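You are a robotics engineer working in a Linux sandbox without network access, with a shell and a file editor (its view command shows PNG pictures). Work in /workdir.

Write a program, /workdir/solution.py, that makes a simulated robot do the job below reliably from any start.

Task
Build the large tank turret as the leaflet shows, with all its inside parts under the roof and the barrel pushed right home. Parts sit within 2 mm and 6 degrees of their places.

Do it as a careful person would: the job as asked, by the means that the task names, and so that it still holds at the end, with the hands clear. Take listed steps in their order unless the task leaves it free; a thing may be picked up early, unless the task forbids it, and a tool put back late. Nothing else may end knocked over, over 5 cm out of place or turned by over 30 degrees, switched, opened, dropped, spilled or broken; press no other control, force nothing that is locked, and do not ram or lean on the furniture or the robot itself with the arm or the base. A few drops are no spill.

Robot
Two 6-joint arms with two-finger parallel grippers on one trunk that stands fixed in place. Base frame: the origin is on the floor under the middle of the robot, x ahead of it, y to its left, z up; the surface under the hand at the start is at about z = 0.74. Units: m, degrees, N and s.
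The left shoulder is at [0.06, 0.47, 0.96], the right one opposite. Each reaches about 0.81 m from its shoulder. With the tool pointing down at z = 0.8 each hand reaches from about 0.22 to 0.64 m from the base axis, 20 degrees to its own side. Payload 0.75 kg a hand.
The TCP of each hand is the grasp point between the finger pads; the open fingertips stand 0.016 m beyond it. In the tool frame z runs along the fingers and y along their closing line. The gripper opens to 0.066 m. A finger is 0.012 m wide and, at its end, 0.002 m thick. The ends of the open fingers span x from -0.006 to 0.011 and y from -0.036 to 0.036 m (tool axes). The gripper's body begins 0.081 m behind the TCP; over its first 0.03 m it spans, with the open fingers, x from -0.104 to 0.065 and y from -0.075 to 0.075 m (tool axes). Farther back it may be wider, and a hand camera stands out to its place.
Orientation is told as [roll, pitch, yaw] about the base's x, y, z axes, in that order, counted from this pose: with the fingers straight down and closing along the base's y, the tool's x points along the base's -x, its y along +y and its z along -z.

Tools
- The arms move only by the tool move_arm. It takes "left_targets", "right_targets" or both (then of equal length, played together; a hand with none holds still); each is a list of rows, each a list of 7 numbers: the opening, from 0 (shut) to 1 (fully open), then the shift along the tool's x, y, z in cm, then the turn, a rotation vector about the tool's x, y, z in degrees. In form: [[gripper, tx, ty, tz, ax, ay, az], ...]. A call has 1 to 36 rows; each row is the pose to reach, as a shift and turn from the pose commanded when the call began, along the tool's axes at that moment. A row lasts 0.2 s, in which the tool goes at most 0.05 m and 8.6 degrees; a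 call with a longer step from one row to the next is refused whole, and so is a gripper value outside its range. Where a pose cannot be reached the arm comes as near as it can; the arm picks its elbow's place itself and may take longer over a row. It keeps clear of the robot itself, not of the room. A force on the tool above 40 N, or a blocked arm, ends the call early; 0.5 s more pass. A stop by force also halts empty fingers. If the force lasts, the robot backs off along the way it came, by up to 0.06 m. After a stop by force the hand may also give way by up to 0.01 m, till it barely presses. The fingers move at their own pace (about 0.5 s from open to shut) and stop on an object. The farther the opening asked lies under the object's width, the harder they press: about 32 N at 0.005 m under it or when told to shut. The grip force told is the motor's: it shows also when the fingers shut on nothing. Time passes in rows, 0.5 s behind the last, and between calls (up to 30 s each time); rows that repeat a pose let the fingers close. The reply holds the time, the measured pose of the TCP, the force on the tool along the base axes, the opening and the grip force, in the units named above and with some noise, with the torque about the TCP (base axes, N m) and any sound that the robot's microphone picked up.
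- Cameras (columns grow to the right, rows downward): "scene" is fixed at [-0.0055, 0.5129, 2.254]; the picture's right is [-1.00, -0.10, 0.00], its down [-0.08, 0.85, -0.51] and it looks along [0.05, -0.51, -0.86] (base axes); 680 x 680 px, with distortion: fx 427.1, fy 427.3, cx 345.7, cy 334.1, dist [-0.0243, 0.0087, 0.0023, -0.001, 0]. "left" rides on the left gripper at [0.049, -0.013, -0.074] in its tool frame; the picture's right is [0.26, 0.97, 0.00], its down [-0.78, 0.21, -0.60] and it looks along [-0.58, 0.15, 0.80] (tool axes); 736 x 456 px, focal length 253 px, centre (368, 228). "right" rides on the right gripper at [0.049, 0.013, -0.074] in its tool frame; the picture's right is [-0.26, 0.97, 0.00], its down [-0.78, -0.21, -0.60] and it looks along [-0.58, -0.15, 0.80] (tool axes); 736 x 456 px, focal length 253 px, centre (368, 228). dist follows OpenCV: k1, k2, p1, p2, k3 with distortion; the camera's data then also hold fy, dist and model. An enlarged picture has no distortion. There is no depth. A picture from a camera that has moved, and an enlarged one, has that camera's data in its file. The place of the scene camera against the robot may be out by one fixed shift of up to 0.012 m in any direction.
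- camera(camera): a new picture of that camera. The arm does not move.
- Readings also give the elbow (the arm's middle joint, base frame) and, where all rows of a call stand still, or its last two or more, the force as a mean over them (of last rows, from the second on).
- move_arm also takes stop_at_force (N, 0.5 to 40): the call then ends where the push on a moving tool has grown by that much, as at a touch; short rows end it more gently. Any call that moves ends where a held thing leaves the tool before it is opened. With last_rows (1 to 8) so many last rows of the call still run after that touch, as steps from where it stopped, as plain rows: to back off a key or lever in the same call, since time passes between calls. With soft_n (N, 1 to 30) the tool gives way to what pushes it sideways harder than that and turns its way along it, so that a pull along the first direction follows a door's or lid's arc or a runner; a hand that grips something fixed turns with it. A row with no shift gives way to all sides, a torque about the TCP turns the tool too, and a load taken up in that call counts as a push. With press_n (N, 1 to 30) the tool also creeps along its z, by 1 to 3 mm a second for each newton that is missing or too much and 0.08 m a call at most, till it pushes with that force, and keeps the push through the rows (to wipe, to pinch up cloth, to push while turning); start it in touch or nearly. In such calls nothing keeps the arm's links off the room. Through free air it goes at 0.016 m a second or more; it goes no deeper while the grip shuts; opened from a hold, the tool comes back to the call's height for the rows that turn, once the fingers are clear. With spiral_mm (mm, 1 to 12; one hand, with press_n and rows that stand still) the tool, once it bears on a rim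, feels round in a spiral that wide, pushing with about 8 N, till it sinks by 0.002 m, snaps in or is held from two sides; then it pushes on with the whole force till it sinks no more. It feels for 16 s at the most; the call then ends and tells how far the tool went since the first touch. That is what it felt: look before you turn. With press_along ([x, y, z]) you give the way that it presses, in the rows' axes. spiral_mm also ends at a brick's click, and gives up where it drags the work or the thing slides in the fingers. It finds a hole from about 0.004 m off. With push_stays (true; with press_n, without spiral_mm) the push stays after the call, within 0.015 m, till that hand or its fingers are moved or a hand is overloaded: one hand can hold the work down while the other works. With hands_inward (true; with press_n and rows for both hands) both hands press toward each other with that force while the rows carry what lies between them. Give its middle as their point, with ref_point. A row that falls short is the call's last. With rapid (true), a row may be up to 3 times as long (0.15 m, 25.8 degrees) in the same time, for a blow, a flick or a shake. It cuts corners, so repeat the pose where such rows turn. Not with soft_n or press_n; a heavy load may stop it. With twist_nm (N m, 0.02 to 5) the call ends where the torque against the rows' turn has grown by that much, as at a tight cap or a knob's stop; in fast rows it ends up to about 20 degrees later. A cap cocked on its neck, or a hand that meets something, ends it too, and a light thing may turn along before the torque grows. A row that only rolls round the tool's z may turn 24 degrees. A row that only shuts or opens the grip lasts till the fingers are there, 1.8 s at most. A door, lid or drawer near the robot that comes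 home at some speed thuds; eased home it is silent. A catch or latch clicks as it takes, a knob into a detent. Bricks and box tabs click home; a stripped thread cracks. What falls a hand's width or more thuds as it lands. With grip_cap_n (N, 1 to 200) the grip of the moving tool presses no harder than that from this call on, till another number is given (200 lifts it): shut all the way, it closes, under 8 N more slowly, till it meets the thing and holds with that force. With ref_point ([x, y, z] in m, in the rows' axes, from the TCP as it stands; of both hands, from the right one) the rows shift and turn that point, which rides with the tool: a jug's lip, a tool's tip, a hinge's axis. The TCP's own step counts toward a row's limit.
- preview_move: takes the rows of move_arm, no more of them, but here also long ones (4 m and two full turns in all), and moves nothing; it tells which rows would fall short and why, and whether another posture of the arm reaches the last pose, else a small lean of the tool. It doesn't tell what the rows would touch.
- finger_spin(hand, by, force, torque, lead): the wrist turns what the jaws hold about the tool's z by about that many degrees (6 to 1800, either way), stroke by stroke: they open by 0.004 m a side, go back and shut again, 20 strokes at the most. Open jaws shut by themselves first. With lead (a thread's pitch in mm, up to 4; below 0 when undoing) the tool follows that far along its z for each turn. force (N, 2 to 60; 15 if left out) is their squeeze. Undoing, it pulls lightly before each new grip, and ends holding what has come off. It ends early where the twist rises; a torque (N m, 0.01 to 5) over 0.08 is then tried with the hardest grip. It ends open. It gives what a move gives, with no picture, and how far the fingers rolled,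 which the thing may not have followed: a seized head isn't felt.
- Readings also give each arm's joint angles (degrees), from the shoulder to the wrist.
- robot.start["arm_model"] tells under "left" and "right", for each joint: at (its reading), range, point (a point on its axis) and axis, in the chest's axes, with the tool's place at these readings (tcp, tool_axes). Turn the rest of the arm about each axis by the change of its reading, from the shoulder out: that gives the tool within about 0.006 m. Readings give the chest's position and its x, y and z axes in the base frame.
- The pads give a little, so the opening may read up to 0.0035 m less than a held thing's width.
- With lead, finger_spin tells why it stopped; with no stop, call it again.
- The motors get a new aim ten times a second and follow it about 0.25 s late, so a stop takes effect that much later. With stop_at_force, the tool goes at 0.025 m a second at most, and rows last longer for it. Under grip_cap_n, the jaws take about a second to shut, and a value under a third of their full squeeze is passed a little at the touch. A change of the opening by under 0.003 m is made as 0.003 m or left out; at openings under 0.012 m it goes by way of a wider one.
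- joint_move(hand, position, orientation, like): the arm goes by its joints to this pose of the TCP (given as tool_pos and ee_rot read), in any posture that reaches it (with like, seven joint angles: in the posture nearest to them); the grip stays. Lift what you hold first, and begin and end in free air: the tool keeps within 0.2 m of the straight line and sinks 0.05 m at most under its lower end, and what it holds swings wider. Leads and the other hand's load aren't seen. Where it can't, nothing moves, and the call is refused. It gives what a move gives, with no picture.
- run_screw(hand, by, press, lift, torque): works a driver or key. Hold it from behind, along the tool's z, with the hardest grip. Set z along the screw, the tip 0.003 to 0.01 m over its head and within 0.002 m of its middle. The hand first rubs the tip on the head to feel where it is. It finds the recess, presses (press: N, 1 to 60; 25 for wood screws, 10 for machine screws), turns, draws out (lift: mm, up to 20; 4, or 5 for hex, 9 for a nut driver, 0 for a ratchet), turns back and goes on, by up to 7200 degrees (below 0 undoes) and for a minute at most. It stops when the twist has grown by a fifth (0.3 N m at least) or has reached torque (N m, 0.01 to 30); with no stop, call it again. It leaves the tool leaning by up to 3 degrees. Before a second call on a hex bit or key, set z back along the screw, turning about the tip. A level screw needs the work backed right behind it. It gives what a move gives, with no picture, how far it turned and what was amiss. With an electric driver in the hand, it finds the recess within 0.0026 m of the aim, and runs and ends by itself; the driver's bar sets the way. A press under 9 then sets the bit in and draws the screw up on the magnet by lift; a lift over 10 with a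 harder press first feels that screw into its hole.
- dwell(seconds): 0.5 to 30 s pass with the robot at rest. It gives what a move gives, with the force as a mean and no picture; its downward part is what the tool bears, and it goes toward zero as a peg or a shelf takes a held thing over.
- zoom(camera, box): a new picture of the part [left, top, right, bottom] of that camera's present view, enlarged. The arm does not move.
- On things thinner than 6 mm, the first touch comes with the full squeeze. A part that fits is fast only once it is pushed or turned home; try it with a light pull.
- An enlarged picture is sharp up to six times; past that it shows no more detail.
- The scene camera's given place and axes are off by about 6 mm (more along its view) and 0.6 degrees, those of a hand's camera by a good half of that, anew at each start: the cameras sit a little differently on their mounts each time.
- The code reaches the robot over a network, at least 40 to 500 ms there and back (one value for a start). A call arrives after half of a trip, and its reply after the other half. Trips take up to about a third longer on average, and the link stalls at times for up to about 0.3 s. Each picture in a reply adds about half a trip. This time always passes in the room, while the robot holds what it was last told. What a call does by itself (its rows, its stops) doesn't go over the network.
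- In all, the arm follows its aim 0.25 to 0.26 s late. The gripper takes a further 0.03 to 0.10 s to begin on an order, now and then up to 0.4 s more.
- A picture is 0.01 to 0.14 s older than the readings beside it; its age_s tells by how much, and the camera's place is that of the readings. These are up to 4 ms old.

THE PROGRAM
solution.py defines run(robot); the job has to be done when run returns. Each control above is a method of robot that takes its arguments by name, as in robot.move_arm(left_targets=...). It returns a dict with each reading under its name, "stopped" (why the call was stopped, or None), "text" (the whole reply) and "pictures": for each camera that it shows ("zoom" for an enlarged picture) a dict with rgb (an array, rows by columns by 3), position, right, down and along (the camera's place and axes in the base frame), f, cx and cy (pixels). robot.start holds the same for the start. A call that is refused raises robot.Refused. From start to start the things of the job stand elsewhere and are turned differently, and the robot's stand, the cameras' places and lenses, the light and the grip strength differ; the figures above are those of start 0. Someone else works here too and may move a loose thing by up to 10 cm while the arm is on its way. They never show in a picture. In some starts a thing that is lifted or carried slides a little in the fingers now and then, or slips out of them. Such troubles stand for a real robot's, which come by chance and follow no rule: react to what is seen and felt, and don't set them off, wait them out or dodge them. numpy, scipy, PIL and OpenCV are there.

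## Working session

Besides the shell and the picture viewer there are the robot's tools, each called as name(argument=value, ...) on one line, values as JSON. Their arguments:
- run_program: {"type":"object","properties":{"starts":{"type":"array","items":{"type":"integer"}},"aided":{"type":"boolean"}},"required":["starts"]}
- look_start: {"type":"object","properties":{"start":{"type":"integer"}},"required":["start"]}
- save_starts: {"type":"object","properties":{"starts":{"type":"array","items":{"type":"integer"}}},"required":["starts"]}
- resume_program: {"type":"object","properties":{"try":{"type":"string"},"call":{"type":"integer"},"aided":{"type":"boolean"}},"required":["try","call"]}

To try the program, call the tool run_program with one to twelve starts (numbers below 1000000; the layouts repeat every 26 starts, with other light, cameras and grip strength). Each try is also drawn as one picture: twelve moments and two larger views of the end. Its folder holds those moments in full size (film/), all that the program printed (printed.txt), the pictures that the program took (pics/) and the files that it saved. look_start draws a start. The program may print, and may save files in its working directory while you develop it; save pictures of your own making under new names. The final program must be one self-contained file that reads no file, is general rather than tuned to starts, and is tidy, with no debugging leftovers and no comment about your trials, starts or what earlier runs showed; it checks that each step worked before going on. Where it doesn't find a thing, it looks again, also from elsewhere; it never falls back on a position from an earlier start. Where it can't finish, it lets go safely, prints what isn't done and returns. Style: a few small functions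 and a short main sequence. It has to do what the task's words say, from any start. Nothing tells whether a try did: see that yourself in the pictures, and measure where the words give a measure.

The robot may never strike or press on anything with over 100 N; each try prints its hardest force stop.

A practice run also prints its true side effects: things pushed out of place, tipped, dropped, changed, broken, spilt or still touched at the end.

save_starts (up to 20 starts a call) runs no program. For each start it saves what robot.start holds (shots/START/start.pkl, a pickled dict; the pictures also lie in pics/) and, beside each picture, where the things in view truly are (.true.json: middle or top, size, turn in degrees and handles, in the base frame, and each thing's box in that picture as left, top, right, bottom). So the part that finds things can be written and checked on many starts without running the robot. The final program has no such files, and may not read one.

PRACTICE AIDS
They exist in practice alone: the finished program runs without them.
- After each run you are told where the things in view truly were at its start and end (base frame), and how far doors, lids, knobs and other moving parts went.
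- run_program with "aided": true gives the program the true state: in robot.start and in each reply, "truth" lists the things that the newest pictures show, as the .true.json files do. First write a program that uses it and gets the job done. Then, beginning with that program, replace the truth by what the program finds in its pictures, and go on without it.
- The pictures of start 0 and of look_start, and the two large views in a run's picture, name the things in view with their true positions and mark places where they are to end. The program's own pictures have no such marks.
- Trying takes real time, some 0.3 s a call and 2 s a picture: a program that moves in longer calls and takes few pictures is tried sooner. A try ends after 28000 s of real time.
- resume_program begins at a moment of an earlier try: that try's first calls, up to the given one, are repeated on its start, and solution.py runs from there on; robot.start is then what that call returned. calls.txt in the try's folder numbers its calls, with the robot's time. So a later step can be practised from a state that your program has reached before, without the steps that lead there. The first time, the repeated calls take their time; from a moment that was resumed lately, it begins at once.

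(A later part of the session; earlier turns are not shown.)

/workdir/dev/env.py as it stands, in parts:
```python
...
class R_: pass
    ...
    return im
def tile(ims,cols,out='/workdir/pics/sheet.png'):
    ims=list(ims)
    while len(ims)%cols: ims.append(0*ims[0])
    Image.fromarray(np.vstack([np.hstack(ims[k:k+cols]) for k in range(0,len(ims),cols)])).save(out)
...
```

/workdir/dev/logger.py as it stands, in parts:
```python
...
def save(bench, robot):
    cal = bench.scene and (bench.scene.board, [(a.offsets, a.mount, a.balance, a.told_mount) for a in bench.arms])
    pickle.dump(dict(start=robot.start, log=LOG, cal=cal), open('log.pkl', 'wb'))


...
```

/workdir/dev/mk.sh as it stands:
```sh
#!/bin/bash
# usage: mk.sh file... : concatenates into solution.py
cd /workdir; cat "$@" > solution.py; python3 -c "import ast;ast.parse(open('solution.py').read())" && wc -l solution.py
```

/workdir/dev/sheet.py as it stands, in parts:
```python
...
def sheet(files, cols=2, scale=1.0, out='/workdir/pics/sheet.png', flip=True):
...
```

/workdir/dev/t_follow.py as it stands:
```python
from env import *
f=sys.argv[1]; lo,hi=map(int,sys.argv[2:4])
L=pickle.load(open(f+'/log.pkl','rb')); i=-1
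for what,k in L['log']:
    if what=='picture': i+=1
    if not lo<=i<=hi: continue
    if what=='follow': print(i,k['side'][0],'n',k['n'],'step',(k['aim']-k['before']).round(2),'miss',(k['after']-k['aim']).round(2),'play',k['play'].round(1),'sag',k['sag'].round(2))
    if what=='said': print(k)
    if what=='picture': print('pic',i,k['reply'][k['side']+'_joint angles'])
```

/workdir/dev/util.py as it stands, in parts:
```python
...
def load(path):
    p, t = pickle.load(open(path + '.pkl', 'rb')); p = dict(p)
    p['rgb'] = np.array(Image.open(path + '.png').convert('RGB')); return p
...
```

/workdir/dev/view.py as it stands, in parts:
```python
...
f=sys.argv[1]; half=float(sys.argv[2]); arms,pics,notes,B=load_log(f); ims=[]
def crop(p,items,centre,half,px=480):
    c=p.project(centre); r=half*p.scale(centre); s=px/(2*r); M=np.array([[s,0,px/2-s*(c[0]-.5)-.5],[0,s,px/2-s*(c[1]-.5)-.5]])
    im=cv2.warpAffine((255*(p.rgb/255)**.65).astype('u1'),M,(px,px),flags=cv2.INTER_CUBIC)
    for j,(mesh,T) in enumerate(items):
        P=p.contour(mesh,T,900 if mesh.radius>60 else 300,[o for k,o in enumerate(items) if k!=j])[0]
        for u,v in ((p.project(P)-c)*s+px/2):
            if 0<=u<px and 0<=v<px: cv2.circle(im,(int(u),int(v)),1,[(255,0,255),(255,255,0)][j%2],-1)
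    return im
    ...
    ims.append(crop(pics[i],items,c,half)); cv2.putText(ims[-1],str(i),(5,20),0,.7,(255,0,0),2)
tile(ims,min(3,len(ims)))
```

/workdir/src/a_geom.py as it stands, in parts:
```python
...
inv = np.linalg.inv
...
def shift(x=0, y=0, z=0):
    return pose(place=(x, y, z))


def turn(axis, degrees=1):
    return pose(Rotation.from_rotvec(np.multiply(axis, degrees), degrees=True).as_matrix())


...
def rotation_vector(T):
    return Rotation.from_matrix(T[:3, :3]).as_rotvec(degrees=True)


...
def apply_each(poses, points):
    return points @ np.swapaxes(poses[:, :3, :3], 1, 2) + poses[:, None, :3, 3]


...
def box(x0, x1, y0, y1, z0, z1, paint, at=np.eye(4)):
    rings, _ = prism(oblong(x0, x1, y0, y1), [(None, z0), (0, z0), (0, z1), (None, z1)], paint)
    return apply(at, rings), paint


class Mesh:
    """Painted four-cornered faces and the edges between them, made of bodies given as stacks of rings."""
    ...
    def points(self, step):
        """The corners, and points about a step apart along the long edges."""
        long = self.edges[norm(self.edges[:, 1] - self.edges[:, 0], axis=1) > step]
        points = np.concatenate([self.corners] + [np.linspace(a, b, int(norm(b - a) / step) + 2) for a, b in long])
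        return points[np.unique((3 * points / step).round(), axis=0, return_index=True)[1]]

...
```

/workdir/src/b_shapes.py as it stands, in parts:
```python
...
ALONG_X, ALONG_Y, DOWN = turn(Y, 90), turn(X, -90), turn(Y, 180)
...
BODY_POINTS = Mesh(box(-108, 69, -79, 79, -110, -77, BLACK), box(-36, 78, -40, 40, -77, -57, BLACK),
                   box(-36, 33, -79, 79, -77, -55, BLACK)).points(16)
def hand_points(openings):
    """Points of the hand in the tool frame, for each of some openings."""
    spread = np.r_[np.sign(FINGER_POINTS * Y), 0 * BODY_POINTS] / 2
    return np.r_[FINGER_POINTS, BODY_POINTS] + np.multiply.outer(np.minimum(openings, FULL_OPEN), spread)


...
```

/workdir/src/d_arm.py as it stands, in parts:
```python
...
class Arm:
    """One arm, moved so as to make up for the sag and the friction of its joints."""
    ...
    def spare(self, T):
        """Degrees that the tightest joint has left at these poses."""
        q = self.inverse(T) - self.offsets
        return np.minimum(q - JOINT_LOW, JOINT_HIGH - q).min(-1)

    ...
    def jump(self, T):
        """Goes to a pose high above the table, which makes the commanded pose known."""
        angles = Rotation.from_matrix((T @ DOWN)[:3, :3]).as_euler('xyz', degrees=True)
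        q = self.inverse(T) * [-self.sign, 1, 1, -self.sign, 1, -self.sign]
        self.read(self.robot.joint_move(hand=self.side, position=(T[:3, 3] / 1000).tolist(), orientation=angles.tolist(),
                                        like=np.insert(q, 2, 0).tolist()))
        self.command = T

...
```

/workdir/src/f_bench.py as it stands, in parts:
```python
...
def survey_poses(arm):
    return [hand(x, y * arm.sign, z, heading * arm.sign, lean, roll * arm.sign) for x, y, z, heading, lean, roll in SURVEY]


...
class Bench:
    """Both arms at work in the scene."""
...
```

```bash
cd /workdir/dev && python3 - <<'E'
from env import *
L=pickle.load(open('../runs/028_start21/log.pkl','rb')); P=[k for w,k in L['log'] if w=='picture']
print(P[58]['reply']['text']); print(P[58]['reply'].keys())
E
sed -n 308,318p ../runs/028_start21/calls.txt | cut -c1-400; python3 t_follow.py ../runs/028_start5 55 57 | cut -c1-220 | tail -32
```

```text
time_s: 669.2
left_tool_pos: [0.2605, 0.3803, 0.9699]
left_ee_rot: [0.3, 0.0, 0.8]
left_wrist_force: [0.9, -1.3, 0.8]
left_ft_torque: [0.03, 0.03, -0.01]
left_opening: 0.0657
left_grasp_force: 0.1
left_joint angles: [24.4, -23.7, 0.0, 131.0, -0.3, 72.9, 25.2]
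left_elbow: [0.0001, 0.497, 1.259]
right_tool_pos: [0.2577, -0.2457, 0.8168]
right_ee_rot: [-19.2, 30.3, 136.0]
right_wrist_force: [1.7, 0.7, 3.6]
right_ft_torque: [-0.08, -0.02, -0.02]
right_opening: 0.0658
right_grasp_force: 0.1
right_joint angles: [71.0, 10.7, 0.0, 140.9, -62.1, 40.3, -17.2]
right_elbow: [0.097, -0.3619, 1.2441]
right hand out of reach, approached as far as the arm can: row 1 (row 1: the arm would meet the robot's body; short by 0.005 m and 1.0 degrees)
right joints allow a turn about the tool's z of: [0.0, 0.0]
chest position: [-0.0001, 0.0001, 0.9601]
chest axes: [[1.0, 0.0, 0.0], [0.0, 1.0, 0.0], [0.0, 0.0, 1.0]]
dict_keys(['stopped', 'text', 'time_s', 'left_tool_pos', 'left_ee_rot', 'left_wrist_force', 'left_ft_torque', 'left_opening', 'left_grasp_force', 'left_joint angles', 'left_elbow', 'right_tool_pos', 'right_ee_rot', 'right_wrist_force', 'right_ft_torque', 'right_opening', 'right_grasp_force', 'right_joint angles', 'right_elbow', 'right hand out of reach, approached as far as the arm can', "right joints allow a turn about the tool's z of", 'chest position', 'chest axes'])
308 660.2 s move_arm
309 661.6 s move_arm
310 668.2 s move_arm
311 669.2 s move_arm
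312 669.3 s zoom
313 670.9 s move_arm
314 672.1 s move_arm
315 680.1 s move_arm
316 681.7 s move_arm
317 689.6 s move_arm
318 697.4 s move_arm
pic 55 [40.0, 32.7, 0.0, 94.0, -1.7, 56.5, 111.9]
55 l n 4 step [ 0.    0.16  0.   -0.52 -0.8   0.5 ] miss [-0.03  0.1   0.01 -0.24  0.8   0.12] play [1.4 1.3 1.3 1.6 1.6 1.4] sag [-0.08 -1.14  0.05 -0.07 -0.6   0.22]
55 l n 5 step [ 0.    0.    0.    0.28 -0.92  0.  ] miss [ 0.03 -0.03 -0.01 -0.13  0.9  -0.06] play [1.4 1.3 1.3 1.5 1.6 1.4] sag [-0.08 -1.18  0.05 -0.04 -0.6   0.21]
55 l n 4 step [ 0.    0.    0.    0.   -0.85  0.  ] miss [-0.01 -0.04  0.   -0.08  0.76 -0.06] play [1.4 1.3 1.3 1.5 1.6 1.4] sag [-0.08 -1.18  0.05 -0.03 -0.6   0.21]
55 l n 3 step [-0.25  0.38  0.2   0.7  -1.42 -0.56] miss [ 0.21 -0.2  -0.14 -0.09  0.96 -0.03] play [1.4 1.3 1.3 1.5 1.6 1.4] sag [-0.08 -1.18  0.05 -0.03 -0.6   0.21]
55 l n 3 step [-0.12  0.42  0.15 -0.11 -1.34 -0.05] miss [ 0.16 -0.24 -0.09 -0.16  0.6   0.15] play [1.4 1.3 1.3 1.5 1.6 1.4] sag [-0.08 -1.18  0.05 -0.03 -0.6   0.21]
55 l n 3 step [-0.11  0.5  -0.02 -0.18 -1.17 -0.19] miss [ 0.07 -0.17 -0.08  0.04  0.9  -0.17] play [1.4 1.3 1.3 1.5 1.6 1.4] sag [-0.08 -1.18  0.05 -0.03 -0.6   0.21]
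55 l n 2 step [-0.06  0.33  0.    0.02 -1.17 -0.25] miss [ 0.03 -0.3  -0.01  0.23  0.59 -0.23] play [1.4 1.3 1.3 1.5 1.6 1.4] sag [-0.08 -1.18  0.05 -0.03 -0.6   0.21]
55 l n 2 step [-0.03  0.3   0.01 -0.23 -0.59  0.23] miss [ 0.06 -0.27 -0.07  0.08  0.68 -0.01] play [1.4 1.3 1.3 1.5 1.6 1.4] sag [-0.08 -1.18  0.05 -0.03 -0.6   0.21]
55 l n 4 step [ 0.03 -1.26 -0.48  0.01  1.74  0.01] miss [-0.01 -0.34 -0.37  0.03  0.52  0.05] play [1.4 1.3 1.3 1.5 1.6 1.4] sag [-0.08 -1.18  0.05 -0.03 -0.6   0.21]
55 l n 5 step [ 0.08 -3.72 -2.35  0.03  6.07  0.03] miss [ 0.11 -0.27 -0.4   0.13  0.88  0.17] play [1.4 1.3 1.3 1.5 1.6 1.4] sag [-0.08 -1.18  0.05 -0.03 -0.6   0.21]
pic 56 [40.0, 28.1, 0.0, 90.5, -2.1, 66.0, 111.7]
56 l n 18 step [ 15.04 -51.79  40.33   0.2    7.37  82.38] miss [-0.4  -0.24 -0.82  0.45  1.61 -0.55] play [1.4 1.3 1.2 1.5 1.3 1.4] sag [-0.09 -1.07  0.05 -0.04 -0.6   0.2 ]
56 r n 26 step [ 23.12  76.75 -77.48 -26.06 -17.18   0.91] miss [-0.02 -0.14  0.53  0.33 -0.14 -0.18] play [0.8 1.  1.1 1.  0.8 1. ] sag [-0.01 -1.01 -0.54 -0.01 -0.12  0.04]
pic 57 [46.1, 52.3, 0.0, 54.3, -21.3, 55.5, 22.2]
57 r n 6 step [-0.81  2.64  1.09 -1.93 -3.69  1.89] miss [ 0.    0.21 -0.02  0.28  0.02 -0.16] play [0.8 1.  1.2 1.1 0.8 1. ] sag [-0.01 -0.96 -0.7  -0.04 -0.1   0.06]
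57 r n 2 step [ 0.   -0.2   0.   -0.28  0.    0.16] miss [ 0.02  0.07 -0.36 -0.06  0.09  0.04] play [0.8 1.  1.2 1.2 0.8 1. ] sag [-0.01 -1.04 -0.69 -0.07 -0.1   0.07]
57 r n 3 step [ 0.    0.    0.    0.2   0.4  -0.22] miss [-0.   -0.06 -0.17 -0.03  0.28  0.21] play [0.8 1.  1.2 1.2 0.8 1. ] sag [-0.01 -1.07 -0.69 -0.06 -0.1   0.07]
57 r n 2 step [ 0.    0.23  0.    0.   -0.2  -0.19] miss [ 0.02  0.57 -0.49  0.26  0.38 -0.18] play [0.8 1.  1.2 1.2 0.7 1.1] sag [-0.01 -1.07 -0.69 -0.06 -0.15  0.05]
57 r n 3 step [ 0.   -0.3   0.   -0.18  0.    0.  ] miss [-0.01 -0.16 -0.08  0.05 -0.04  0.05] play [0.8 1.  1.2 1.2 0.8 1. ] sag [-0.01 -1.3  -0.69 -0.06 -0.2   0.06]
57 r n 2 step [0.   0.15 0.   0.   0.25 0.  ] miss [-0.02  0.06 -0.14  0.28  0.15 -0.11] play [0.8 1.  1.2 1.2 0.8 1. ] sag [-0.01 -1.23 -0.69 -0.06 -0.2   0.06]
57 r n 3 step [-0.4   0.46  1.96 -1.04 -3.03  1.01] miss [-0.08 -0.03 -0.07 -0.1  -0.32 -0.01] play [0.8 0.9 1.2 1.2 0.8 1. ] sag [-0.01 -1.26 -0.69 -0.06 -0.22  0.06]
57 r n 3 step [ 0.    0.    0.    0.51  0.37 -0.36] miss [ 0.   -0.05  0.1  -0.25 -0.24  0.34] play [0.8 0.9 1.2 1.2 0.8 1. ] sag [-0.01 -1.26 -0.69 -0.06 -0.22  0.06]
57 r n 5 step [ 0.   -3.98 -1.18  1.77  4.61 -2.91] miss [-0.05 -0.16  0.08  0.13 -0.49 -0.02] play [0.8 0.9 1.2 1.3 0.8 1.1] sag [-0.01 -1.26 -0.69 -0.04 -0.19  0.03]
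57 r n 7 step [ 19.57 -14.22  27.26  -6.69  -8.76  12.64] miss [ 0.26 -0.03 -0.33 -0.21 -0.19  0.43] play [0.8 0.9 1.2 1.3 0.8 1.1] sag [-0.01 -1.26 -0.69 -0.04 -0.19  0.03]
57 r n 4 step [-0.26  3.6   1.14 -2.33 -3.46  3.07] miss [ 0.06 -0.05 -0.08 -0.16  0.11  0.25] play [0.8 0.9 1.2 1.2 0.8 1. ] sag [-0.04 -1.25 -0.59 -0.02 -0.16 -0.01]
```

```bash
cd /workdir/dev && python3 - <<'E'
from env import *
for f in ('028_start5','028_start13','028_start2','028_start21'):
    L=pickle.load(open(f'../runs/{f}/log.pkl','rb')); i=-1; print(f); n=0
    for what,k in L['log']:
        if what=='picture':
            i+=1
            for l in k['reply']['text'].split('\n'):
                if 'out of reach' in l: print(i,l[:250])
        if what=='part': print(' ',k)
        if what=='follow' and k['learn'] and np.abs(k['after']-k['aim']).max()>1.0 and n<12: n+=1; print(i,k['side'][0],'n',k['n'],'aim',k['aim'].round(0),'miss',(k['after']-k['aim']).round(2))
E
```

```text
028_start5
14 l n 11 aim [-37.  54.  33.  -0.  88.   1.] miss [-0.17 -0.63  1.08 -0.11 -0.09  0.05]
14 l n 1 aim [-37.  54.  33.  -0.  88.   1.] miss [ 0.02 -0.36  1.07  0.01 -0.45 -0.08]
  {'part': 'rack', 'call': 128}
32 l n 7 aim [ -74.   33.  126.   78.   48. -151.] miss [-0.01 -1.35 -0.04 -0.94 -0.09  1.46]
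32 l n 6 aim [ -74.   33.  126.   78.   48. -151.] miss [ 0.08 -1.19 -0.28 -1.72  0.08  2.03]
32 l n 6 aim [ -74.   33.  126.   78.   48. -151.] miss [-0.01 -1.14 -0.15 -1.95  0.06  2.77]
32 l n 29 aim [-61.  38.  92.  65.  29.  88.] miss [ 0.37  0.73 -1.02 -2.57  0.64  3.29]
32 l n 4 aim [-61.  42.  92.  73.  27.  79.] miss [ 0.2   0.23 -0.28 -1.94  0.33  1.87]
33 l n 3 aim [-61.  44.  92.  74.  27.  78.] miss [ 0.17  0.06 -0.38 -2.7  -0.07  2.8 ]
33 l n 4 aim [-61.  44.  91.  72.  27.  80.] miss [-0.01 -0.03  0.01 -2.58  0.42  2.61]
33 l n 10 aim [-61.  44.  91.  72.  26.  80.] miss [ 0.12 -0.15 -0.17 -2.63  0.38  2.59]
33 l n 5 aim [-61.  44.  91.  71.  26.  81.] miss [ 0.    0.02 -0.01 -2.76  0.44  2.66]
33 l n 4 aim [-61.  37.  92.  58.  30.  96.] miss [ 0.08 -0.27 -0.3  -1.97  0.81  1.89]
  {'part': 'radio', 'call': 195}
  {'part': 'seat', 'call': 230}
  {'part': 'seat', 'call': 316}
  {'part': 'breech', 'call': 353}
  {'part': 'mantlet', 'call': 392}
  {'part': 'roof', 'call': 526}
028_start13
32 l n 26 aim [-24. -24. 131.   0.  73. -24.] miss [ 0.76 -1.3   0.21 -0.88 -0.78  0.86]
  {'part': 'rack', 'call': 214}
  {'part': 'radio', 'call': 260}
  {'part': 'seat', 'call': 460}
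  {'part': 'seat', 'call': 489}
  {'part': 'breech', 'call': 518}
  {'part': 'mantlet', 'call': 550}
92 l n 3 aim [-56.  62.  32.  -1.  91.  19.] miss [-0.03 -0.17 -1.36 -0.02  0.73 -0.19]
  {'part': 'roof', 'call': 679}
028_start2
  {'part': 'rack', 'call': 88}
  {'part': 'radio', 'call': 112}
  {'part': 'seat', 'call': 140}
  {'part': 'seat', 'call': 166}
  {'part': 'breech', 'call': 211}
  {'part': 'mantlet', 'call': 238}
028_start21
  {'part': 'rack', 'call': 94}
  {'part': 'radio', 'call': 131}
  {'part': 'seat', 'call': 156}
  {'part': 'seat', 'call': 184}
  {'part': 'breech', 'call': 208}
  {'part': 'mantlet', 'call': 230}
  {'part': 'roof', 'call': 282}
  {'part': 'small hatch', 'call': 307}
57 r n 17 aim [ 72.  12. 141. -64.  41. -19.] miss [-1.41 -1.13 -0.02  1.35  0.28  1.44]
57 r n 2 aim [ 72.  12. 141. -64.  41. -18.] miss [-1.34 -1.29 -0.01  1.58  0.48  0.92]
58 right hand out of reach, approached as far as the arm can: row 1 (row 1: the arm would meet the robot's body; short by 0.005 m and 1.0 degrees)
58 r n 9 aim [ 71.  19. 139. -71.  36.  -9.] miss [-0.34 -7.5   1.54 10.11  4.54 -5.85]
58 r n 38 aim [ 70.  19. 140. -72.  34.  -8.] miss [-0.26 -7.08  0.74 10.41  4.11 -5.74]
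58 r n 33 aim [ 71.  19. 139. -71.  36.  -9.] miss [-0.53 -7.15  0.92  9.55  3.79 -5.34]
58 r n 36 aim [ 70.  19. 140. -72.  34.  -9.] miss [-0.05 -6.76  0.22 10.03  3.54 -5.73]
58 r n 41 aim [ 70.  22. 139. -74.  34.  -6.] miss [-0.04 -9.45  0.38 13.41  3.74 -7.55]
58 r n 51 aim [ 70.  22. 139. -75.  33.  -5.] miss [-0.04 -9.69  0.33 15.14  4.17 -8.06]
58 r n 55 aim [ 70.  22. 139. -76.  32.  -4.] miss [ 0.05 -9.78  0.28 16.28  4.63 -8.17]
58 r n 16 aim [ 24. -24. 131.  -0.  73.  24.] miss [ -5.21 -10.27  -0.39   1.65   8.67   4.98]
58 r n 1 aim [ 66.   7. 142. -58.  30. -29.] miss [ 0.47 -0.15 -0.16 -1.16 -0.53  1.09]
59 r n 7 aim [ 65.  15. 141. -69.  26. -17.] miss [ 1.04 -3.54  0.06  3.77  0.97 -4.06]
61 right hand out of reach, approached as far as the arm can: row 1 (row 1: the arm would meet the robot's body; short by 0.009 m and 1.0 degrees)
62 right hand out of reach, approached as far as the arm can: row 1 (row 1: the arm would meet the robot's body; short by 0.012 m and 1.0 degrees)
```

```bash
cd /workdir && cat > dev/x_prev.py <<'E'


def run(robot):
    bench = Bench(robot); rng = np.random.default_rng(1); out = []
    for arm in bench.arms:
        arm.jump(survey_poses(arm)[0])
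    for n in range(1300):
        arm = bench.arms[n % 5 == 0]
        while True:
            lean, az = rng.uniform(0, 57), rng.uniform(0, 360)
            T = shift(rng.uniform(220, 420), arm.sign * rng.uniform(-150, 600), rng.uniform(750, 900)) @ turn(Z, az) @ turn(Y, lean) @ turn(Z, rng.uniform(0, 360)) @ DOWN
            w = T[:3, 3] - 200 * T[:3, 2]
            if arm.spare(T) > 2 and w[0] < 300: break
        S = inv(arm.command) @ T
        try:
            r = robot.preview_move(**{arm.side + '_targets': [[1, *(S[:3, 3] / 10).tolist(), *rotation_vector(S).tolist()]]})
            out.append((arm.side, T, r['text']))
        except robot.Refused as e:
            out.append((arm.side, T, 'refused ' + str(e)))
    pickle.dump(out, open('prev.pkl', 'wb'))
    for o in out[:4]: print(o[2][:400])
E
dev/mk.sh src/*.py dev/logger.py dev/x_prev.py
```

```text
1349 solution.py
```

run_program(starts=[21], aided=true)

```text
start 21: the program ran to its end; ended at 154 s after 1302 calls; force stops 0; side effects: none; picture: runs/029_start21/film.png
truly, at the start (base frame, m): model breech middle [0.313, 0.28, 0.766], turned 45.0 degrees; model radio middle [0.349, 0.339, 0.761], turned 5.0 degrees; stowage rack middle [0.366, -0.008, 0.763], turned -95.0 degrees; round turret seat middle [0.398, 0.379, 0.761], turned -126.0 degrees; round turret seat middle [0.291, -0.076, 0.761], turned -84.0 degrees; turret roof middle [0.526, 0.346, 0.76], turned -72.0 degrees; turret cupola middle [0.475, -0.232, 0.759], turned -98.0 degrees; wide cupola hatch middle [0.448, -0.373, 0.758], turned -178.0 degrees; small roof hatch middle [0.276, -0.233, 0.754], turned 143.0 degrees; turret mantlet middle [0.473, -0.114, 0.763], turned 3.0 degrees; model barrel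 middle [0.323, -0.163, 0.764], turned -90.0 degrees; large turret shell middle [0.49, 0.049, 0.773], turned -90.0 degrees; turret project board middle [0.435, 0.0, 0.752], turned -90.0 degrees
truly, at the end (base frame, m): model breech middle [0.313, 0.28, 0.766], turned 45.0 degrees; model radio middle [0.349, 0.339, 0.761], turned 5.0 degrees; stowage rack middle [0.366, -0.008, 0.763], turned -95.0 degrees; round turret seat middle [0.398, 0.379, 0.761], turned -126.0 degrees; round turret seat middle [0.291, -0.076, 0.761], turned -84.0 degrees; turret roof middle [0.526, 0.346, 0.76], turned -72.0 degrees; turret cupola middle [0.475, -0.232, 0.759], turned -98.0 degrees; wide cupola hatch middle [0.448, -0.373, 0.758], turned -178.0 degrees; small roof hatch middle [0.276, -0.233, 0.754], turned 143.0 degrees; turret mantlet middle [0.473, -0.114, 0.763], turned 3.0 degrees; model barrel middle [0.323, -0.163, 0.764], turned -90.0 degrees; duster middle [0.531, -0.662, 0.756], its own corners [[0.473, -0.726, 0.741], [0.433, -0.654, 0.743], [0.617, -0.644, 0.741], [0.597, -0.731, 0.741]], 27% lying open
every row is in reach
left hand would fall short: row 1 (row 1: joint 6 at its end (1 is at the shoulder); short by 0.16 m and 39.0 degrees; another posture of the arm reaches the last pose)
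every row is in reach
every row is in reach
```

```bash
cd /workdir/dev && python3 - <<'E'
from env import *
import re,collections
D=pickle.load(open('../runs/029_start21/prev.pkl','rb'))
C=collections.Counter(re.sub(r'short by.*?degrees','',t)[:170] for s,T,t in D)
for k,v in C.most_common(25): print(v,k)
E
```

```text
932 every row is in reach
140 left hand would fall short: row 1 (row 1: joint 6 at its end (1 is at the shoulder); ; another posture of the arm reaches the last pose)
36 right hand would fall short: row 1 (row 1: joint 6 at its end (1 is at the shoulder); ; another posture of the arm reaches the last pose)
21 left hand would fall short: row 1 (row 1: the arm would meet the robot's body; ; no clear posture reaches the last pose from here)
16 left hand would fall short: row 1 (row 1: joint 6 at its end (1 is at the shoulder); ; no clear posture reaches the last pose from here; it does with the tool turned by [
9 left hand would fall short: row 1 (row 1: the arm would meet the robot's body; ; no clear posture reaches the last pose from here; it does with the tool turned by [-11.0,
9 right hand would fall short: row 1 (row 1: the arm would meet the robot's body; ; no clear posture reaches the last pose from here)
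8 left hand would fall short: row 1 (row 1: the arm would meet the robot's body; ; no clear posture reaches the last pose from here; it does with the tool turned by [-10.0,
8 left hand would fall short: row 1 (row 1: the arm would meet the robot's body; ; no clear posture reaches the last pose from here; it does with the tool turned by [-4.0, 
7 left hand would fall short: row 1 (row 1: the arm would meet the robot's body; ; no clear posture reaches the last pose from here; it does with the tool turned by [-6.0, 
6 left hand would fall short: row 1 (row 1: the arm would meet the robot's body; ; no clear posture reaches the last pose from here; it does with the tool turned by [-13.0,
6 left hand would fall short: row 1 (row 1: joint 6 at its end (1 is at the shoulder); ; no clear posture reaches the last pose from here)
5 left hand would fall short: row 1 (row 1: the arm can't take that pose from this posture; ; another posture of the arm reaches the last pose)
5 left hand would fall short: row 1 (row 1: the arm would meet the robot's body; ; no clear posture reaches the last pose from here; it does with the tool turned by [4.0, 1
5 left hand would fall short: row 1 (row 1: the arm would meet the robot's body; ; no clear posture reaches the last pose from here; it does with the tool turned by [-8.0, 
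4 left hand would fall short: row 1 (row 1: the arm would meet the robot's body; ; no clear posture reaches the last pose from here; it does with the tool turned by [11.0, 
4 left hand would fall short: row 1 (row 1: the arm would meet the robot's body; ; no clear posture reaches the last pose from here; it does with the tool turned by [-7.0, 
4 right hand would fall short: row 1 (row 1: joint 6 at its end (1 is at the shoulder); ; no clear posture reaches the last pose from here; it does with the tool turned by 
4 left hand would fall short: row 1 (row 1: the arm would meet the robot's body; ; no clear posture reaches the last pose from here; it does with the tool turned by [-17.0,
4 left hand would fall short: row 1 (row 1: the arm would meet the robot's body; ; no clear posture reaches the last pose from here; it does with the tool turned by [-9.0, 
4 left hand would fall short: row 1 (row 1: the arm can't take that pose from this posture; ; no clear posture reaches the last pose from here; it does with the tool turned
4 left hand would fall short: row 1 (row 1: the arm would meet the robot's body; ; no clear posture reaches the last pose from here; it does with the tool turned by [-1.0, 
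3 right hand would fall short: row 1 (row 1: the arm can't take that pose from this posture; ; another posture of the arm reaches the last pose)
3 left hand would fall short: row 1 (row 1: the arm would meet the robot's body; ; no clear posture reaches the last pose from here; it does with the tool turned by [-5.0, 
3 left hand would fall short: row 1 (row 1: the arm would meet the robot's body; ; no clear posture reaches the last pose from here; it does with the tool turned by [-12.0,
```

```bash
cd /workdir/dev && cat > t_body.py <<'E'
from env import *
D=pickle.load(open('../runs/029_start21/prev.pkl','rb'))
r=R_(); r.start=pickle.load(open('/workdir/shots/21/start.pkl','rb')); arm=Arm(r,'left')
M=np.diag([1,-1,1,1.]); rows=[]
for s,T,t in D:
    if s=='right': T=M@T@M
    ok='every row' in t; bad="robot's body" in t and 'no clear' in t
    if ok or bad: rows.append((T,bad))
T=np.array([r[0] for r in rows]); bad=np.array([r[1] for r in rows]); print(len(T),bad.sum())
im=np.full((700,1500,3),255,'u1')
for j,back in enumerate((200,130,80)):
    w=T[:,:3,3]-back*T[:,:3,2]
    for p,b in zip(w,bad): cv2.circle(im,(int(j*500+(p[0]-50)*1.2),int(650-p[1]*.95-100)),3,(255,0,0) if b else (0,160,0),-1)
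    for x in range(100,400,50): cv2.putText(im,str(x),(int(j*500+(x-50)*1.2),690),0,.4,(0,0,0))
    for y in range(-100,600,100): cv2.putText(im,str(y),(j*500,int(550-y*.95)),0,.4,(0,0,0))
Image.fromarray(im).save('/workdir/pics/sheet.png')
E
python3 t_body.py
```

```text
1082 150
```

View /workdir/pics/sheet.png

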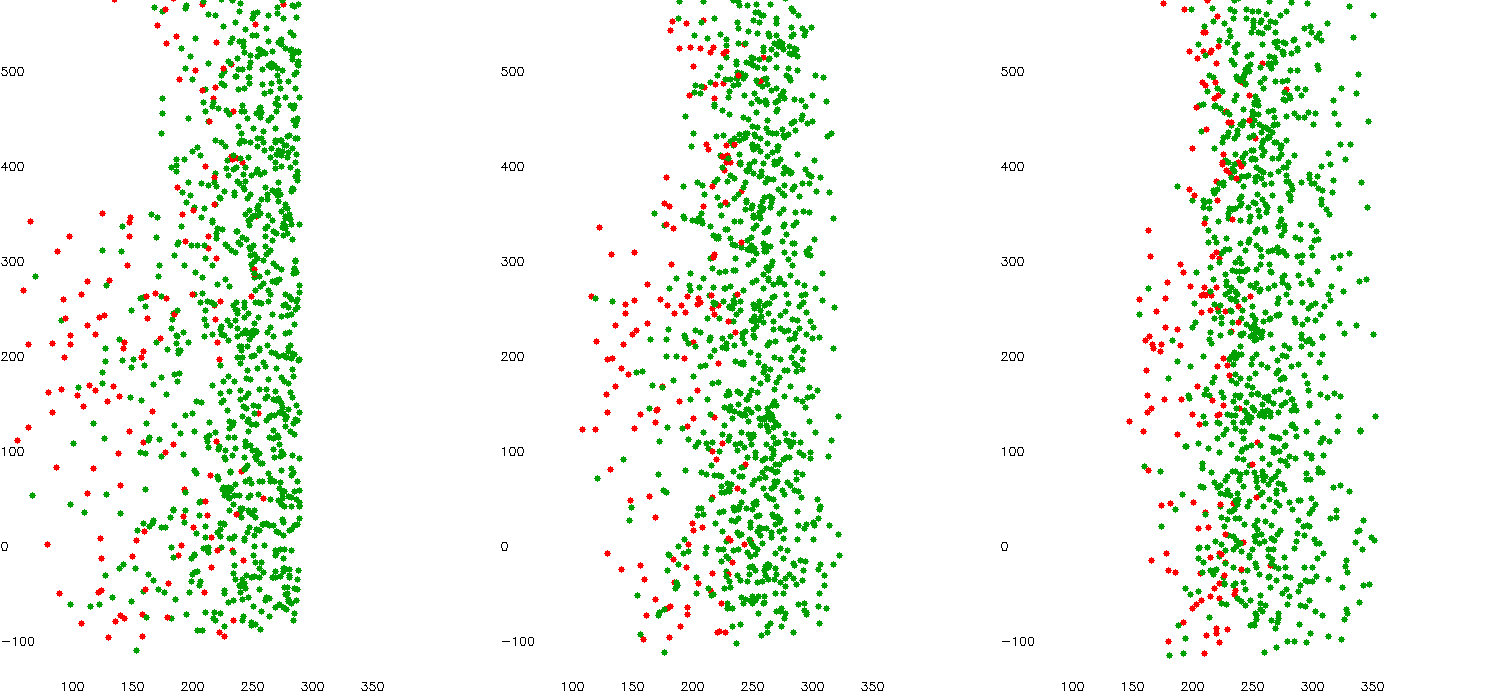

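```bash
cd /workdir/dev && cat >> t_body.py <<'E'
from scipy.optimize import differential_evolution
def feat(x):
    # spheres on the hand (tool frame) against a box x<0, z in [z0,z1]
    P=np.array([[x[3],0,x[4]],[x[5],0,x[6]],[0,0,x[7]]]); R=np.array([0,x[8],x[9]])
    W=apply_each(T,P); d=np.hypot(np.maximum(W[...,0]-x[0],0),np.maximum(np.maximum(W[...,2]-x[2],x[1]-W[...,2]),0))
    return (d-R).min(1)-x[10]
def loss(x): f=feat(x); return np.mean(1/(1+np.exp(np.clip(np.where(bad,-f,f)/4,-50,50))))
r=differential_evolution(loss,[(0,200),(500,900),(750,1000),(-120,0),(-200,-40),(0,100),(-200,-40),(-220,-80),(-40,40),(-40,40),(10,100)],seed=0,maxiter=150,popsize=12,tol=1e-4)
f=feat(r.x); print(r.x.round(0),((f<0)&~bad).sum(),((f>0)&bad).sum(),np.sort(f[bad])[-12:].round(0))
m=apply_each(T,BODY_POINTS)[...,0].min(1); print(np.sort(m[bad])[-12:].round(0),(m[~bad]<np.sort(m[bad])[-1]).sum())
E
python3 t_body.py
```

```text
1082 150
[ 171.  736.  834.  -66. -121.   32.  -43.  -80.  -18.   25.   44.] 13 35 [10. 12. 12. 12. 14. 17. 22. 24. 25. 27. 33. 56.]
[147. 147. 147. 149. 149. 149. 149. 158. 158. 161. 163. 165.] 452
```

View /workdir/runs/028_start21/film.png

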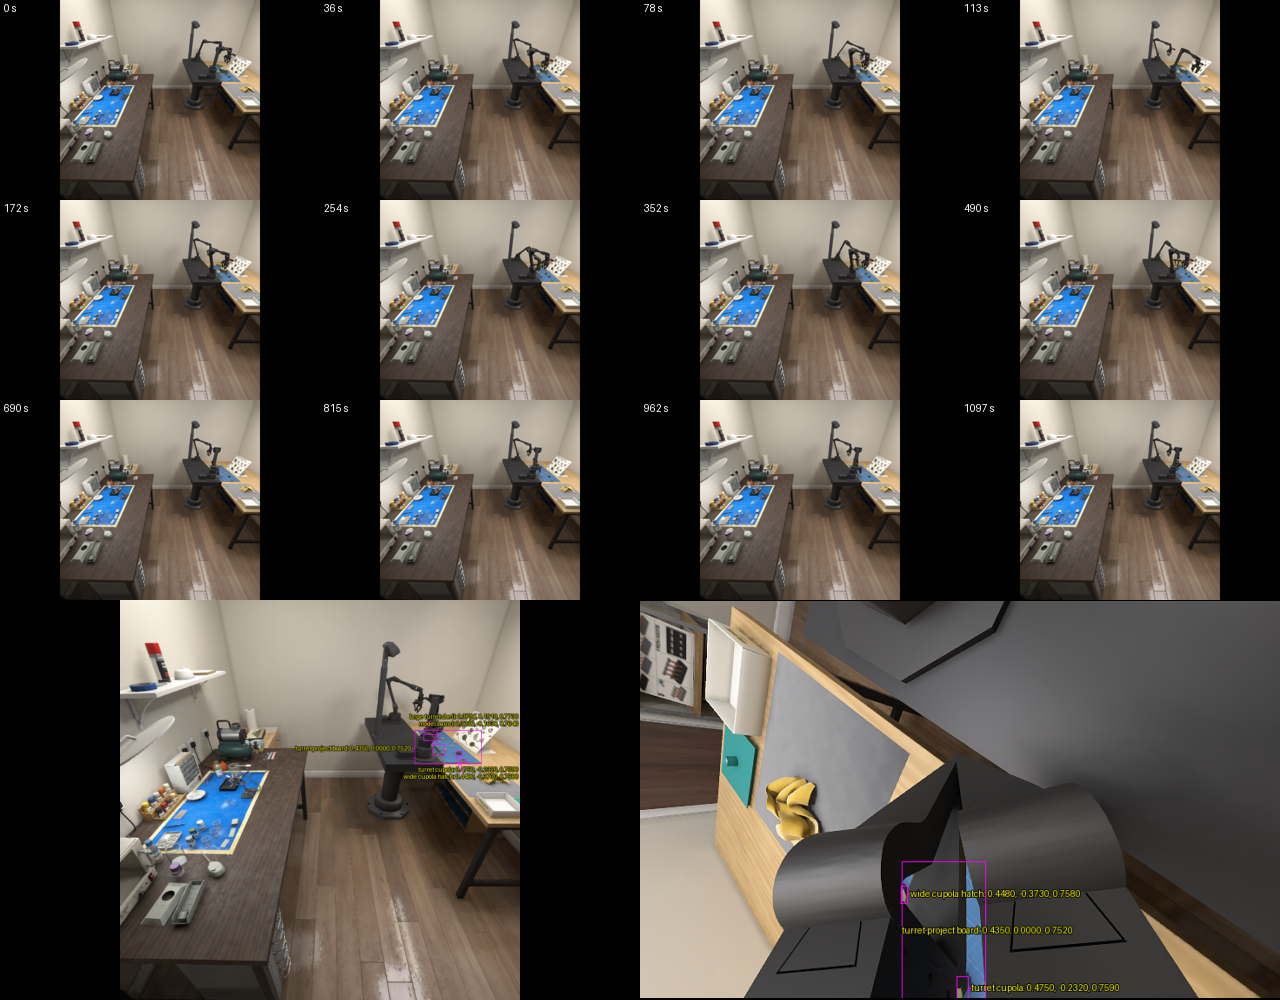

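```bash
cd /workdir/dev && sed -i '/^from scipy.optimize import differential/,$d' t_body.py && cat >> t_body.py <<'E'
from scipy.optimize import differential_evolution
def pts(x): return np.r_[hand_points(np.array(66.))[::3],BODY_POINTS,Mesh(box(x[0],x[1],-x[2],x[2],x[3],-110,0),box(-x[4],x[4],-x[4],x[4],-230,-110,0)).points(25)]
def feat(x):
    W=apply_each(T,pts(x[2:])); return np.maximum(W[...,0]-x[0],W[...,2]-x[1]).min(1)
def loss(x): f=feat(x); return np.mean(np.where(bad,4,1)/(1+np.exp(np.clip(np.where(bad,-f,f)/3,-50,50))))
r=differential_evolution(loss,[(130,230),(780,900),(-130,-20),(20,120),(20,90),(-200,-111),(10,60)],seed=0,maxiter=25,popsize=8,tol=1e-4)
f=feat(r.x); print(r.x.round(0),((f<0)&~bad).sum(),((f>0)&bad).sum(),np.sort(f[bad])[-12:].round(0), np.sort(f[~bad])[:12].round(0))
W=apply_each(T,hand_points(np.array(66.)))
for x0 in (160,175,190,205):
    print(x0,[(z,int(((f<0)&~bad).sum()),int(((f>0)&bad).sum())) for z in range(810,900,10) for f in [np.maximum(W[...,0]-x0,W[...,2]-z).min(1)]])
E
python3 t_body.py
```

```text
1082 150
[ 152.  858. -128.   63.   37. -134.   30.] 84 9 [-0. -0. -0.  1.  2.  8.  9.  9. 11. 13. 18. 19.] [-39. -36. -35. -35. -34. -33. -31. -29. -27. -27. -26. -26.]
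160 [(810, 17, 55), (820, 30, 48), (830, 43, 35), (840, 68, 27), (850, 87, 17), (860, 120, 10), (870, 150, 6), (880, 181, 5), (890, 210, 3)]
175 [(810, 36, 37), (820, 54, 30), (830, 89, 20), (840, 122, 9), (850, 162, 3), (860, 207, 2), (870, 239, 0), (880, 279, 0), (890, 315, 0)]
190 [(810, 72, 13), (820, 112, 8), (830, 165, 4), (840, 209, 3), (850, 259, 0), (860, 316, 0), (870, 348, 0), (880, 405, 0), (890, 458, 0)]
205 [(810, 148, 10), (820, 203, 3), (830, 253, 3), (840, 319, 2), (850, 381, 0), (860, 429, 0), (870, 478, 0), (880, 541, 0), (890, 602, 0)]
```

```bash
cd /workdir/dev && python3 report.py ../runs/028_start13 | cut -c1-200 | sed -n '121,215p'; python3 view.py ../runs/028_start13 45 57 58 60 65 72 73
```

```text
      n2.3 n0.9 n1.2 n0.5 6.9(0.9) w6.9 6.9(2.2) w7.0 6.9(2.6) w7.1
   insert {'part': 'radio', 'short': np.float64(7.1)}
  watch #73 d[ 0.3 -0.4 -0.3] r[-0.4 -0.2 -0.2] s0.49
  sight #73 radio d[-0. -0.  0.] r[0. 0. 0.] s0.62 29.0
      n2.3 n0.6 6.3(0.9) 6.0(1.3) w2.8 0.8(1.2) 0.9(1.2) 0.8(1.4)
   insert {'part': 'radio', 'short': np.float64(0.8)}
  watch #74 d[3.2 0.  0.1] r[ 0.2  0.2 -0.2] s0.49
  check #74 radio d[ 0.4 -0.1  0.2] r[ 0.4 -0.7 -0. ] s0.49 
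 part {'part': 'seat', 'call': 460}
   plan {'part': 'seat', 'total': np.float64(1.0)}
  pick #75 seat d[-0.2 -0.8  1.3] r[-0.1 -0.2  3.2] s0.54 
      n1.2 n0.4 n0.4
  gripped 20.5/22 miss [-0.1  0.8 -0.8] [-0.4  0.1  0. ]
  watch #76 d[-0.  -0.1  0.4] r[-0.1 -0.1 -0.2] s0.46
  sight #76 seat d[-0.4 -0.6 -5. ] r[-0.2 -0.2  0.8] s0.51 20.5
      n2.9 n1.0
  watch #77 d[-0.1 -0.3  0.3] r[-0.1  0.1 -0. ] s0.41
  sight #77 seat d[ 0. -0. -0.] r[-0.  0.  0.] s0.35 20.5
      n1.5 n1.1 n1.0 n1.0 n1.0 n0.5 10.1(0.3) 9.8(0.3) w7.1 1.6(0.7) -1.7(1.1)
   insert {'part': 'seat', 'short': np.float64(-1.7)}
  watch #78 d[ 2.2  2.4 -0.7] r[-0.  -0.1 -0.3] s0.47
  check #78 seat d[-0.4  0.1 -0.2] r[-0.8  0.4  0. ] s0.47 
 part {'part': 'seat', 'call': 489}
   plan {'part': 'seat', 'total': np.float64(1.0)}
  pick #79 seat d[4.3 0.2 0.1] r[-0.2  0.  14.8] s0.67 
      n0.5 n0.6
  gripped 20.5/22 miss [ 0.5  0.2 -0.8] [-0.   0.1  0.2]
  watch #80 d[-1.  -0.1  0.1] r[ 0.1 -0.   0.3] s0.50
  sight #80 seat d[ 2.9  0.7 -2. ] r[ 0.6 -0.5  0.4] s0.50 20.5
      n5.1 n0.8
  watch #81 d[ 0.1 -0.4  0. ] r[-0.  -0.   0.1] s0.48
  sight #81 seat d[-0.1  0.1 -0. ] r[-0. -0. -0.] s0.36 20.5
      n1.9 n0.9 n0.9 n1.1 n1.1 n1.0 n1.0 n0.5 9.3(1.5) 5.2(1.0) 2.0(1.5) -1.2(0.7)
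   insert {'part': 'seat', 'short': np.float64(-1.2)}
  watch #82 d[-0.8  0.3  0.3] r[-0.  -0.1 -0.1] s0.46
  check #82 seat d[-0.1  0.1 -0.3] r[0.1 0.2 0. ] s0.42 
 part {'part': 'breech', 'call': 518}
   plan {'part': 'breech', 'total': np.float64(1.5)}
  pick #83 breech d[ 1.1 -1.6 -0.2] r[-0.3  0.3  0.2] s0.52 
      n1.3 n1.4 n0.4 n1.2 n0.9
  gripped 23.0/24 miss [ 1.2  0.1 -0.5] [-0.2  0.1  0. ]
  watch #84 d[ 0.3  0.9 -0.2] r[ 0.3 -0.2  0.2] s0.53
  sight #84 breech d[ 0.3 -0.6  0.1] r[ 0.1  0.1 -0. ] s0.55 23.0
      n2.7 n1.9 n0.6
  watch #85 d[ 0.1 -0.2  0.4] r[-0.1  0.2 -0.2] s0.43
  sight #85 breech d[ 0.1 -0.2  0.1] r[-0.  0. -0.] s0.50 23.0
      n1.2 n0.7 n0.7 n0.9 n0.5 5.6(0.6) 2.3(1.0) 0.9(1.2) 0.9(1.2) 0.8(1.2)
   insert {'part': 'breech', 'short': np.float64(0.8)}
  watch #86 d[ 0.1  0.1 -0.7] r[-0.  -0.1 -0. ] s0.52
  check #86 breech d[-0.2 -0.9  0.6] r[-1.1  3.7  0.4] s0.41 
 part {'part': 'mantlet', 'call': 550}
   plan {'part': 'mantlet', 'total': np.float64(9.2)}
  pick #87 mantlet d[ 0.1  0.1 -0.1] r[ 0.   0.1 -0.2] s0.65 
      n0.7 n0.8
  gripped 20.9/22 miss [-0.1  0.4  0.4] [-0.1  0.   0.1]
  sight #88 mantlet d[-0.1  0.8  0.1] r[ 0.1  0.1 -0.1] s0.75 20.9
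      n0.9 0.0(0.1)
   plan {'part': 'mantlet', 'total': np.float64(3.9)}
  pick #89 mantlet d[-0.  -0.9  0.3] r[-0.3 -0.  -0.4] s0.80 
      n1.0 n2.4 n0.8
  gripped 20.9/22 miss [-1.2  0.4 -0.1] [-0.5  0.1 -0.3]
  watch #90 d[ 0.5  0.4 -0.3] r[-0.2 -0.1 -0.3] s0.52
  sight #90 mantlet d[ 1.2 -2.1 -0.7] r[-2.2 -3.3 -0.1] s0.73 20.7
      n2.9 n1.5 n1.6 n1.3 n1.3 n1.9 n1.4 n1.4
  watch #91 d[-0.1  0.3  0.2] r[-0.  -0.2  0. ] s0.48
  sight #91 mantlet d[0. 0. 0.] r[ 0.  0. -0.] s0.71 20.7
      n1.5 n2.3 n1.7 n2.0 n1.8 n1.0 n0.9 n1.6 n2.8 n0.7 28.3(1.1) 29.3(0.8) w22.8 22.5(0.6) w21.6 21.5(1.2) w20.9 20.6(0.7) w20.6
   insert {'part': 'mantlet', 'short': np.float64(20.6)}
  watch #92 d[3.6 5.4 0.5] r[ 0.3  0.1 -2.1] s0.26
  sight #92 mantlet d[-0.7 -1.8 -1.6] r[-1.  -2.2  0.9] s0.41 20.2
      n6.7 n1.5 n1.6 n5.6 41.2(2.9) w36.2 32.3(1.7) 27.1(2.2) 23.2(1.8) 25.5(2.2) w25.4 22.8(1.9) 23.1(1.9) w20.5 20.0(0.4) w20.0 20.2(2.9) w22.2
   insert {'part': 'mantlet', 'short': np.float64(22.2)}
  watch #93 d[-0.1  3.9 -2.3] r[ 0.   0.2 -1.8] s0.24
  sight #93 mantlet d[0. 0. 0.] r[-0. -0.  0.] s0.36 20.2
      n5.4 n3.7 n2.1 n3.0 n2.2 n2.8 n2.2 n2.2 n2.8 n1.9 n3.2 31.9(2.6) 25.8(0.5) 23.9(1.6) w22.5 22.4(2.0) w21.9 22.0(2.1) w23.0
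   insert {'part': 'mantlet', 'short': np.float64(23.0)}
  watch #94 d[ 1.2  4.1 -0.5] r[ 0.3  0.1 -2.3] s0.22
  sight #94 mantlet d[0. 0. 0.] r[ 0.  0. -0.] s0.37 20.2
      n4.9 n4.1 n3.2 n0.9 n1.4 n1.3 n0.9 n1.9 n1.7 n1.2 n1.9 n1.0 30.9(1.2) 32.0(1.7) w27.9 26.0(1.0) w26.6 23.4(1.4) 20.5(0.5) 18.2(2.1) w11.7 6.9(1.2) 3.9(0.2) 3.9(1.3) w-1.0
   insert {'part': 'mantlet', 'short': np.float64(-1.0)}
  watch #95 d[-2.4 -1.3  1.8] r[-0.1 -0.1 -0.2] s0.08
  check #95 mantlet d[ 1.4  1.3 -0. ] r[-3.  -1.   1.1] s0.24 
 part {'part': 'roof', 'call': 679}
   plan {'part': 'roof', 'total': np.float64(1.0)}
  pick #96 roof d[9.9 5.4 0.1] r[ 0.1  0.3 -2.9] s0.53 
   plan {'part': 'roof', 'total': np.float64(1.0)}
  pick #97 roof d[ 0.1 -0.   0.1] r[0.2 0.2 0.1] s0.52 
      n1.3 n2.1 n0.2 n2.0 n0.9
  gripped 24.6/24.5 miss [-0.3 -0.7 -1. ] [ 0.1 -0.2 -0. ]
  watch #98 d[ 0.  -0.1  1.9] r[-0.2 -0.1 -0. ] s0.00
  sight #98 roof d[ 1.2 -0.7 -1.1] r[-1.1  0.5  0.5] s0.52 24.400000000000002
      n2.6 n1.0
  watch #99 d[ 0.  -0.1  1.9] r[-0.2 -0.1 -0. ] s0.00
  sight #99 roof d[-0.1 -0.   0.1] r[-0.1  0.   0. ] s0.54 24.400000000000002
      n0.9 n1.4 n1.2 n2.3 n1.4 n0.5 8.7(3.1) w8.7 8.6(2.7) w8.5
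```

View /workdir/pics/sheet.png

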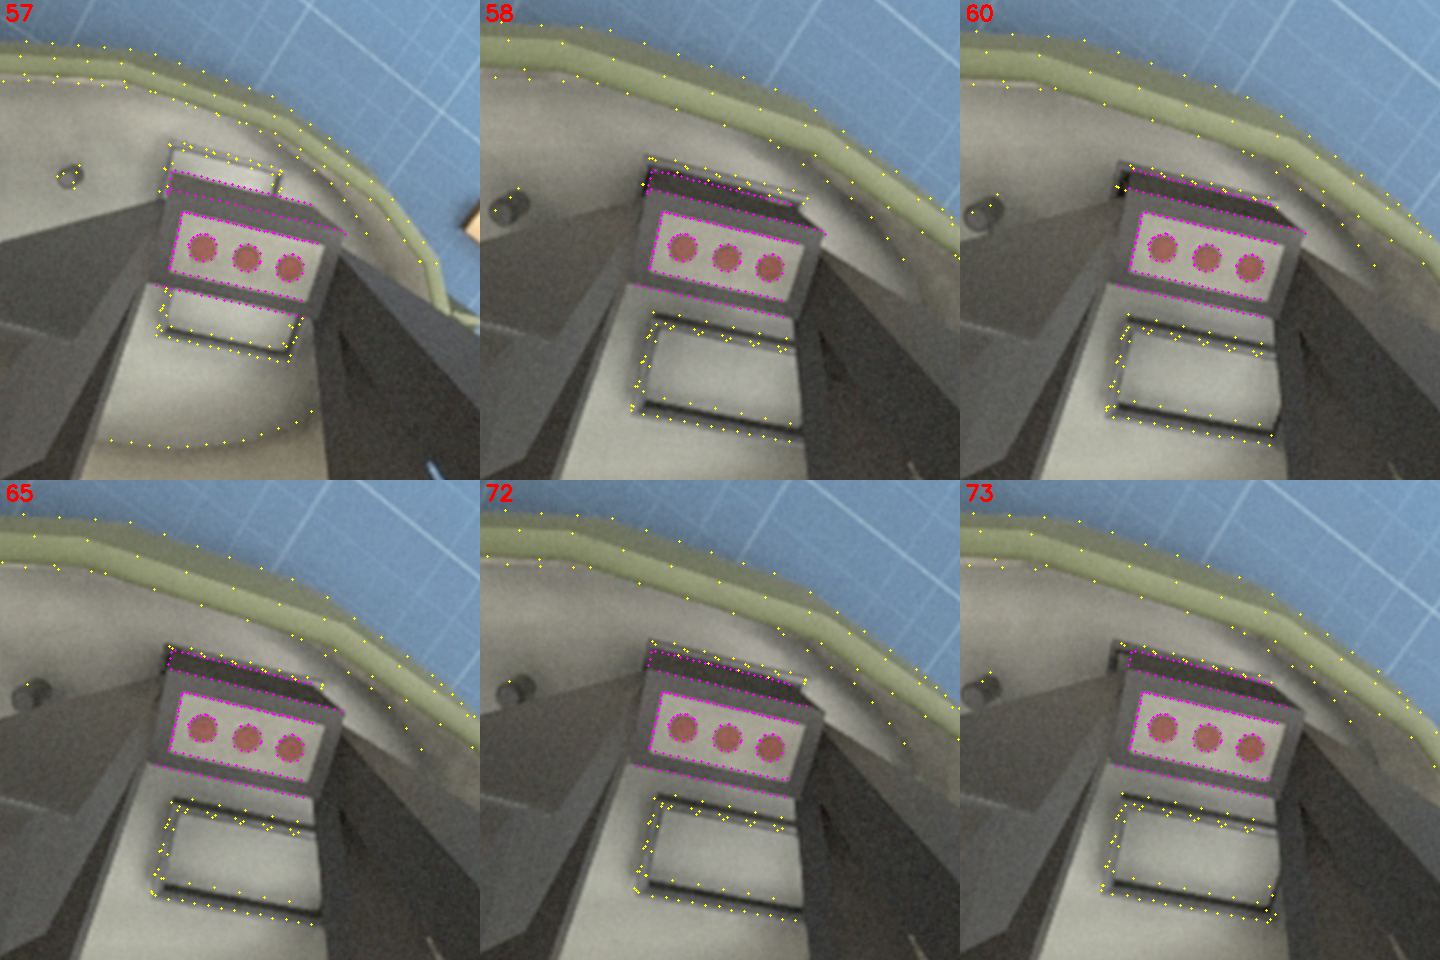

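```bash
cd /workdir/dev && sed -i 's/900 if mesh.radius>60 else 300/int(os.environ.get("N",900)) if mesh.radius>60 else 300/; s/def crop(p,items,centre,half,px=480)/def crop(p,items,centre,half,px=int(os.environ.get("PX",480)))/; s/tile(ims,min(3,len(ims)))/tile(ims,min(1500\/\/len(ims[0]),len(ims)))/' view.py && N=2500 PX=740 python3 view.py ../runs/028_start13 42 57 58 60 74
```

```text
(no output)
```

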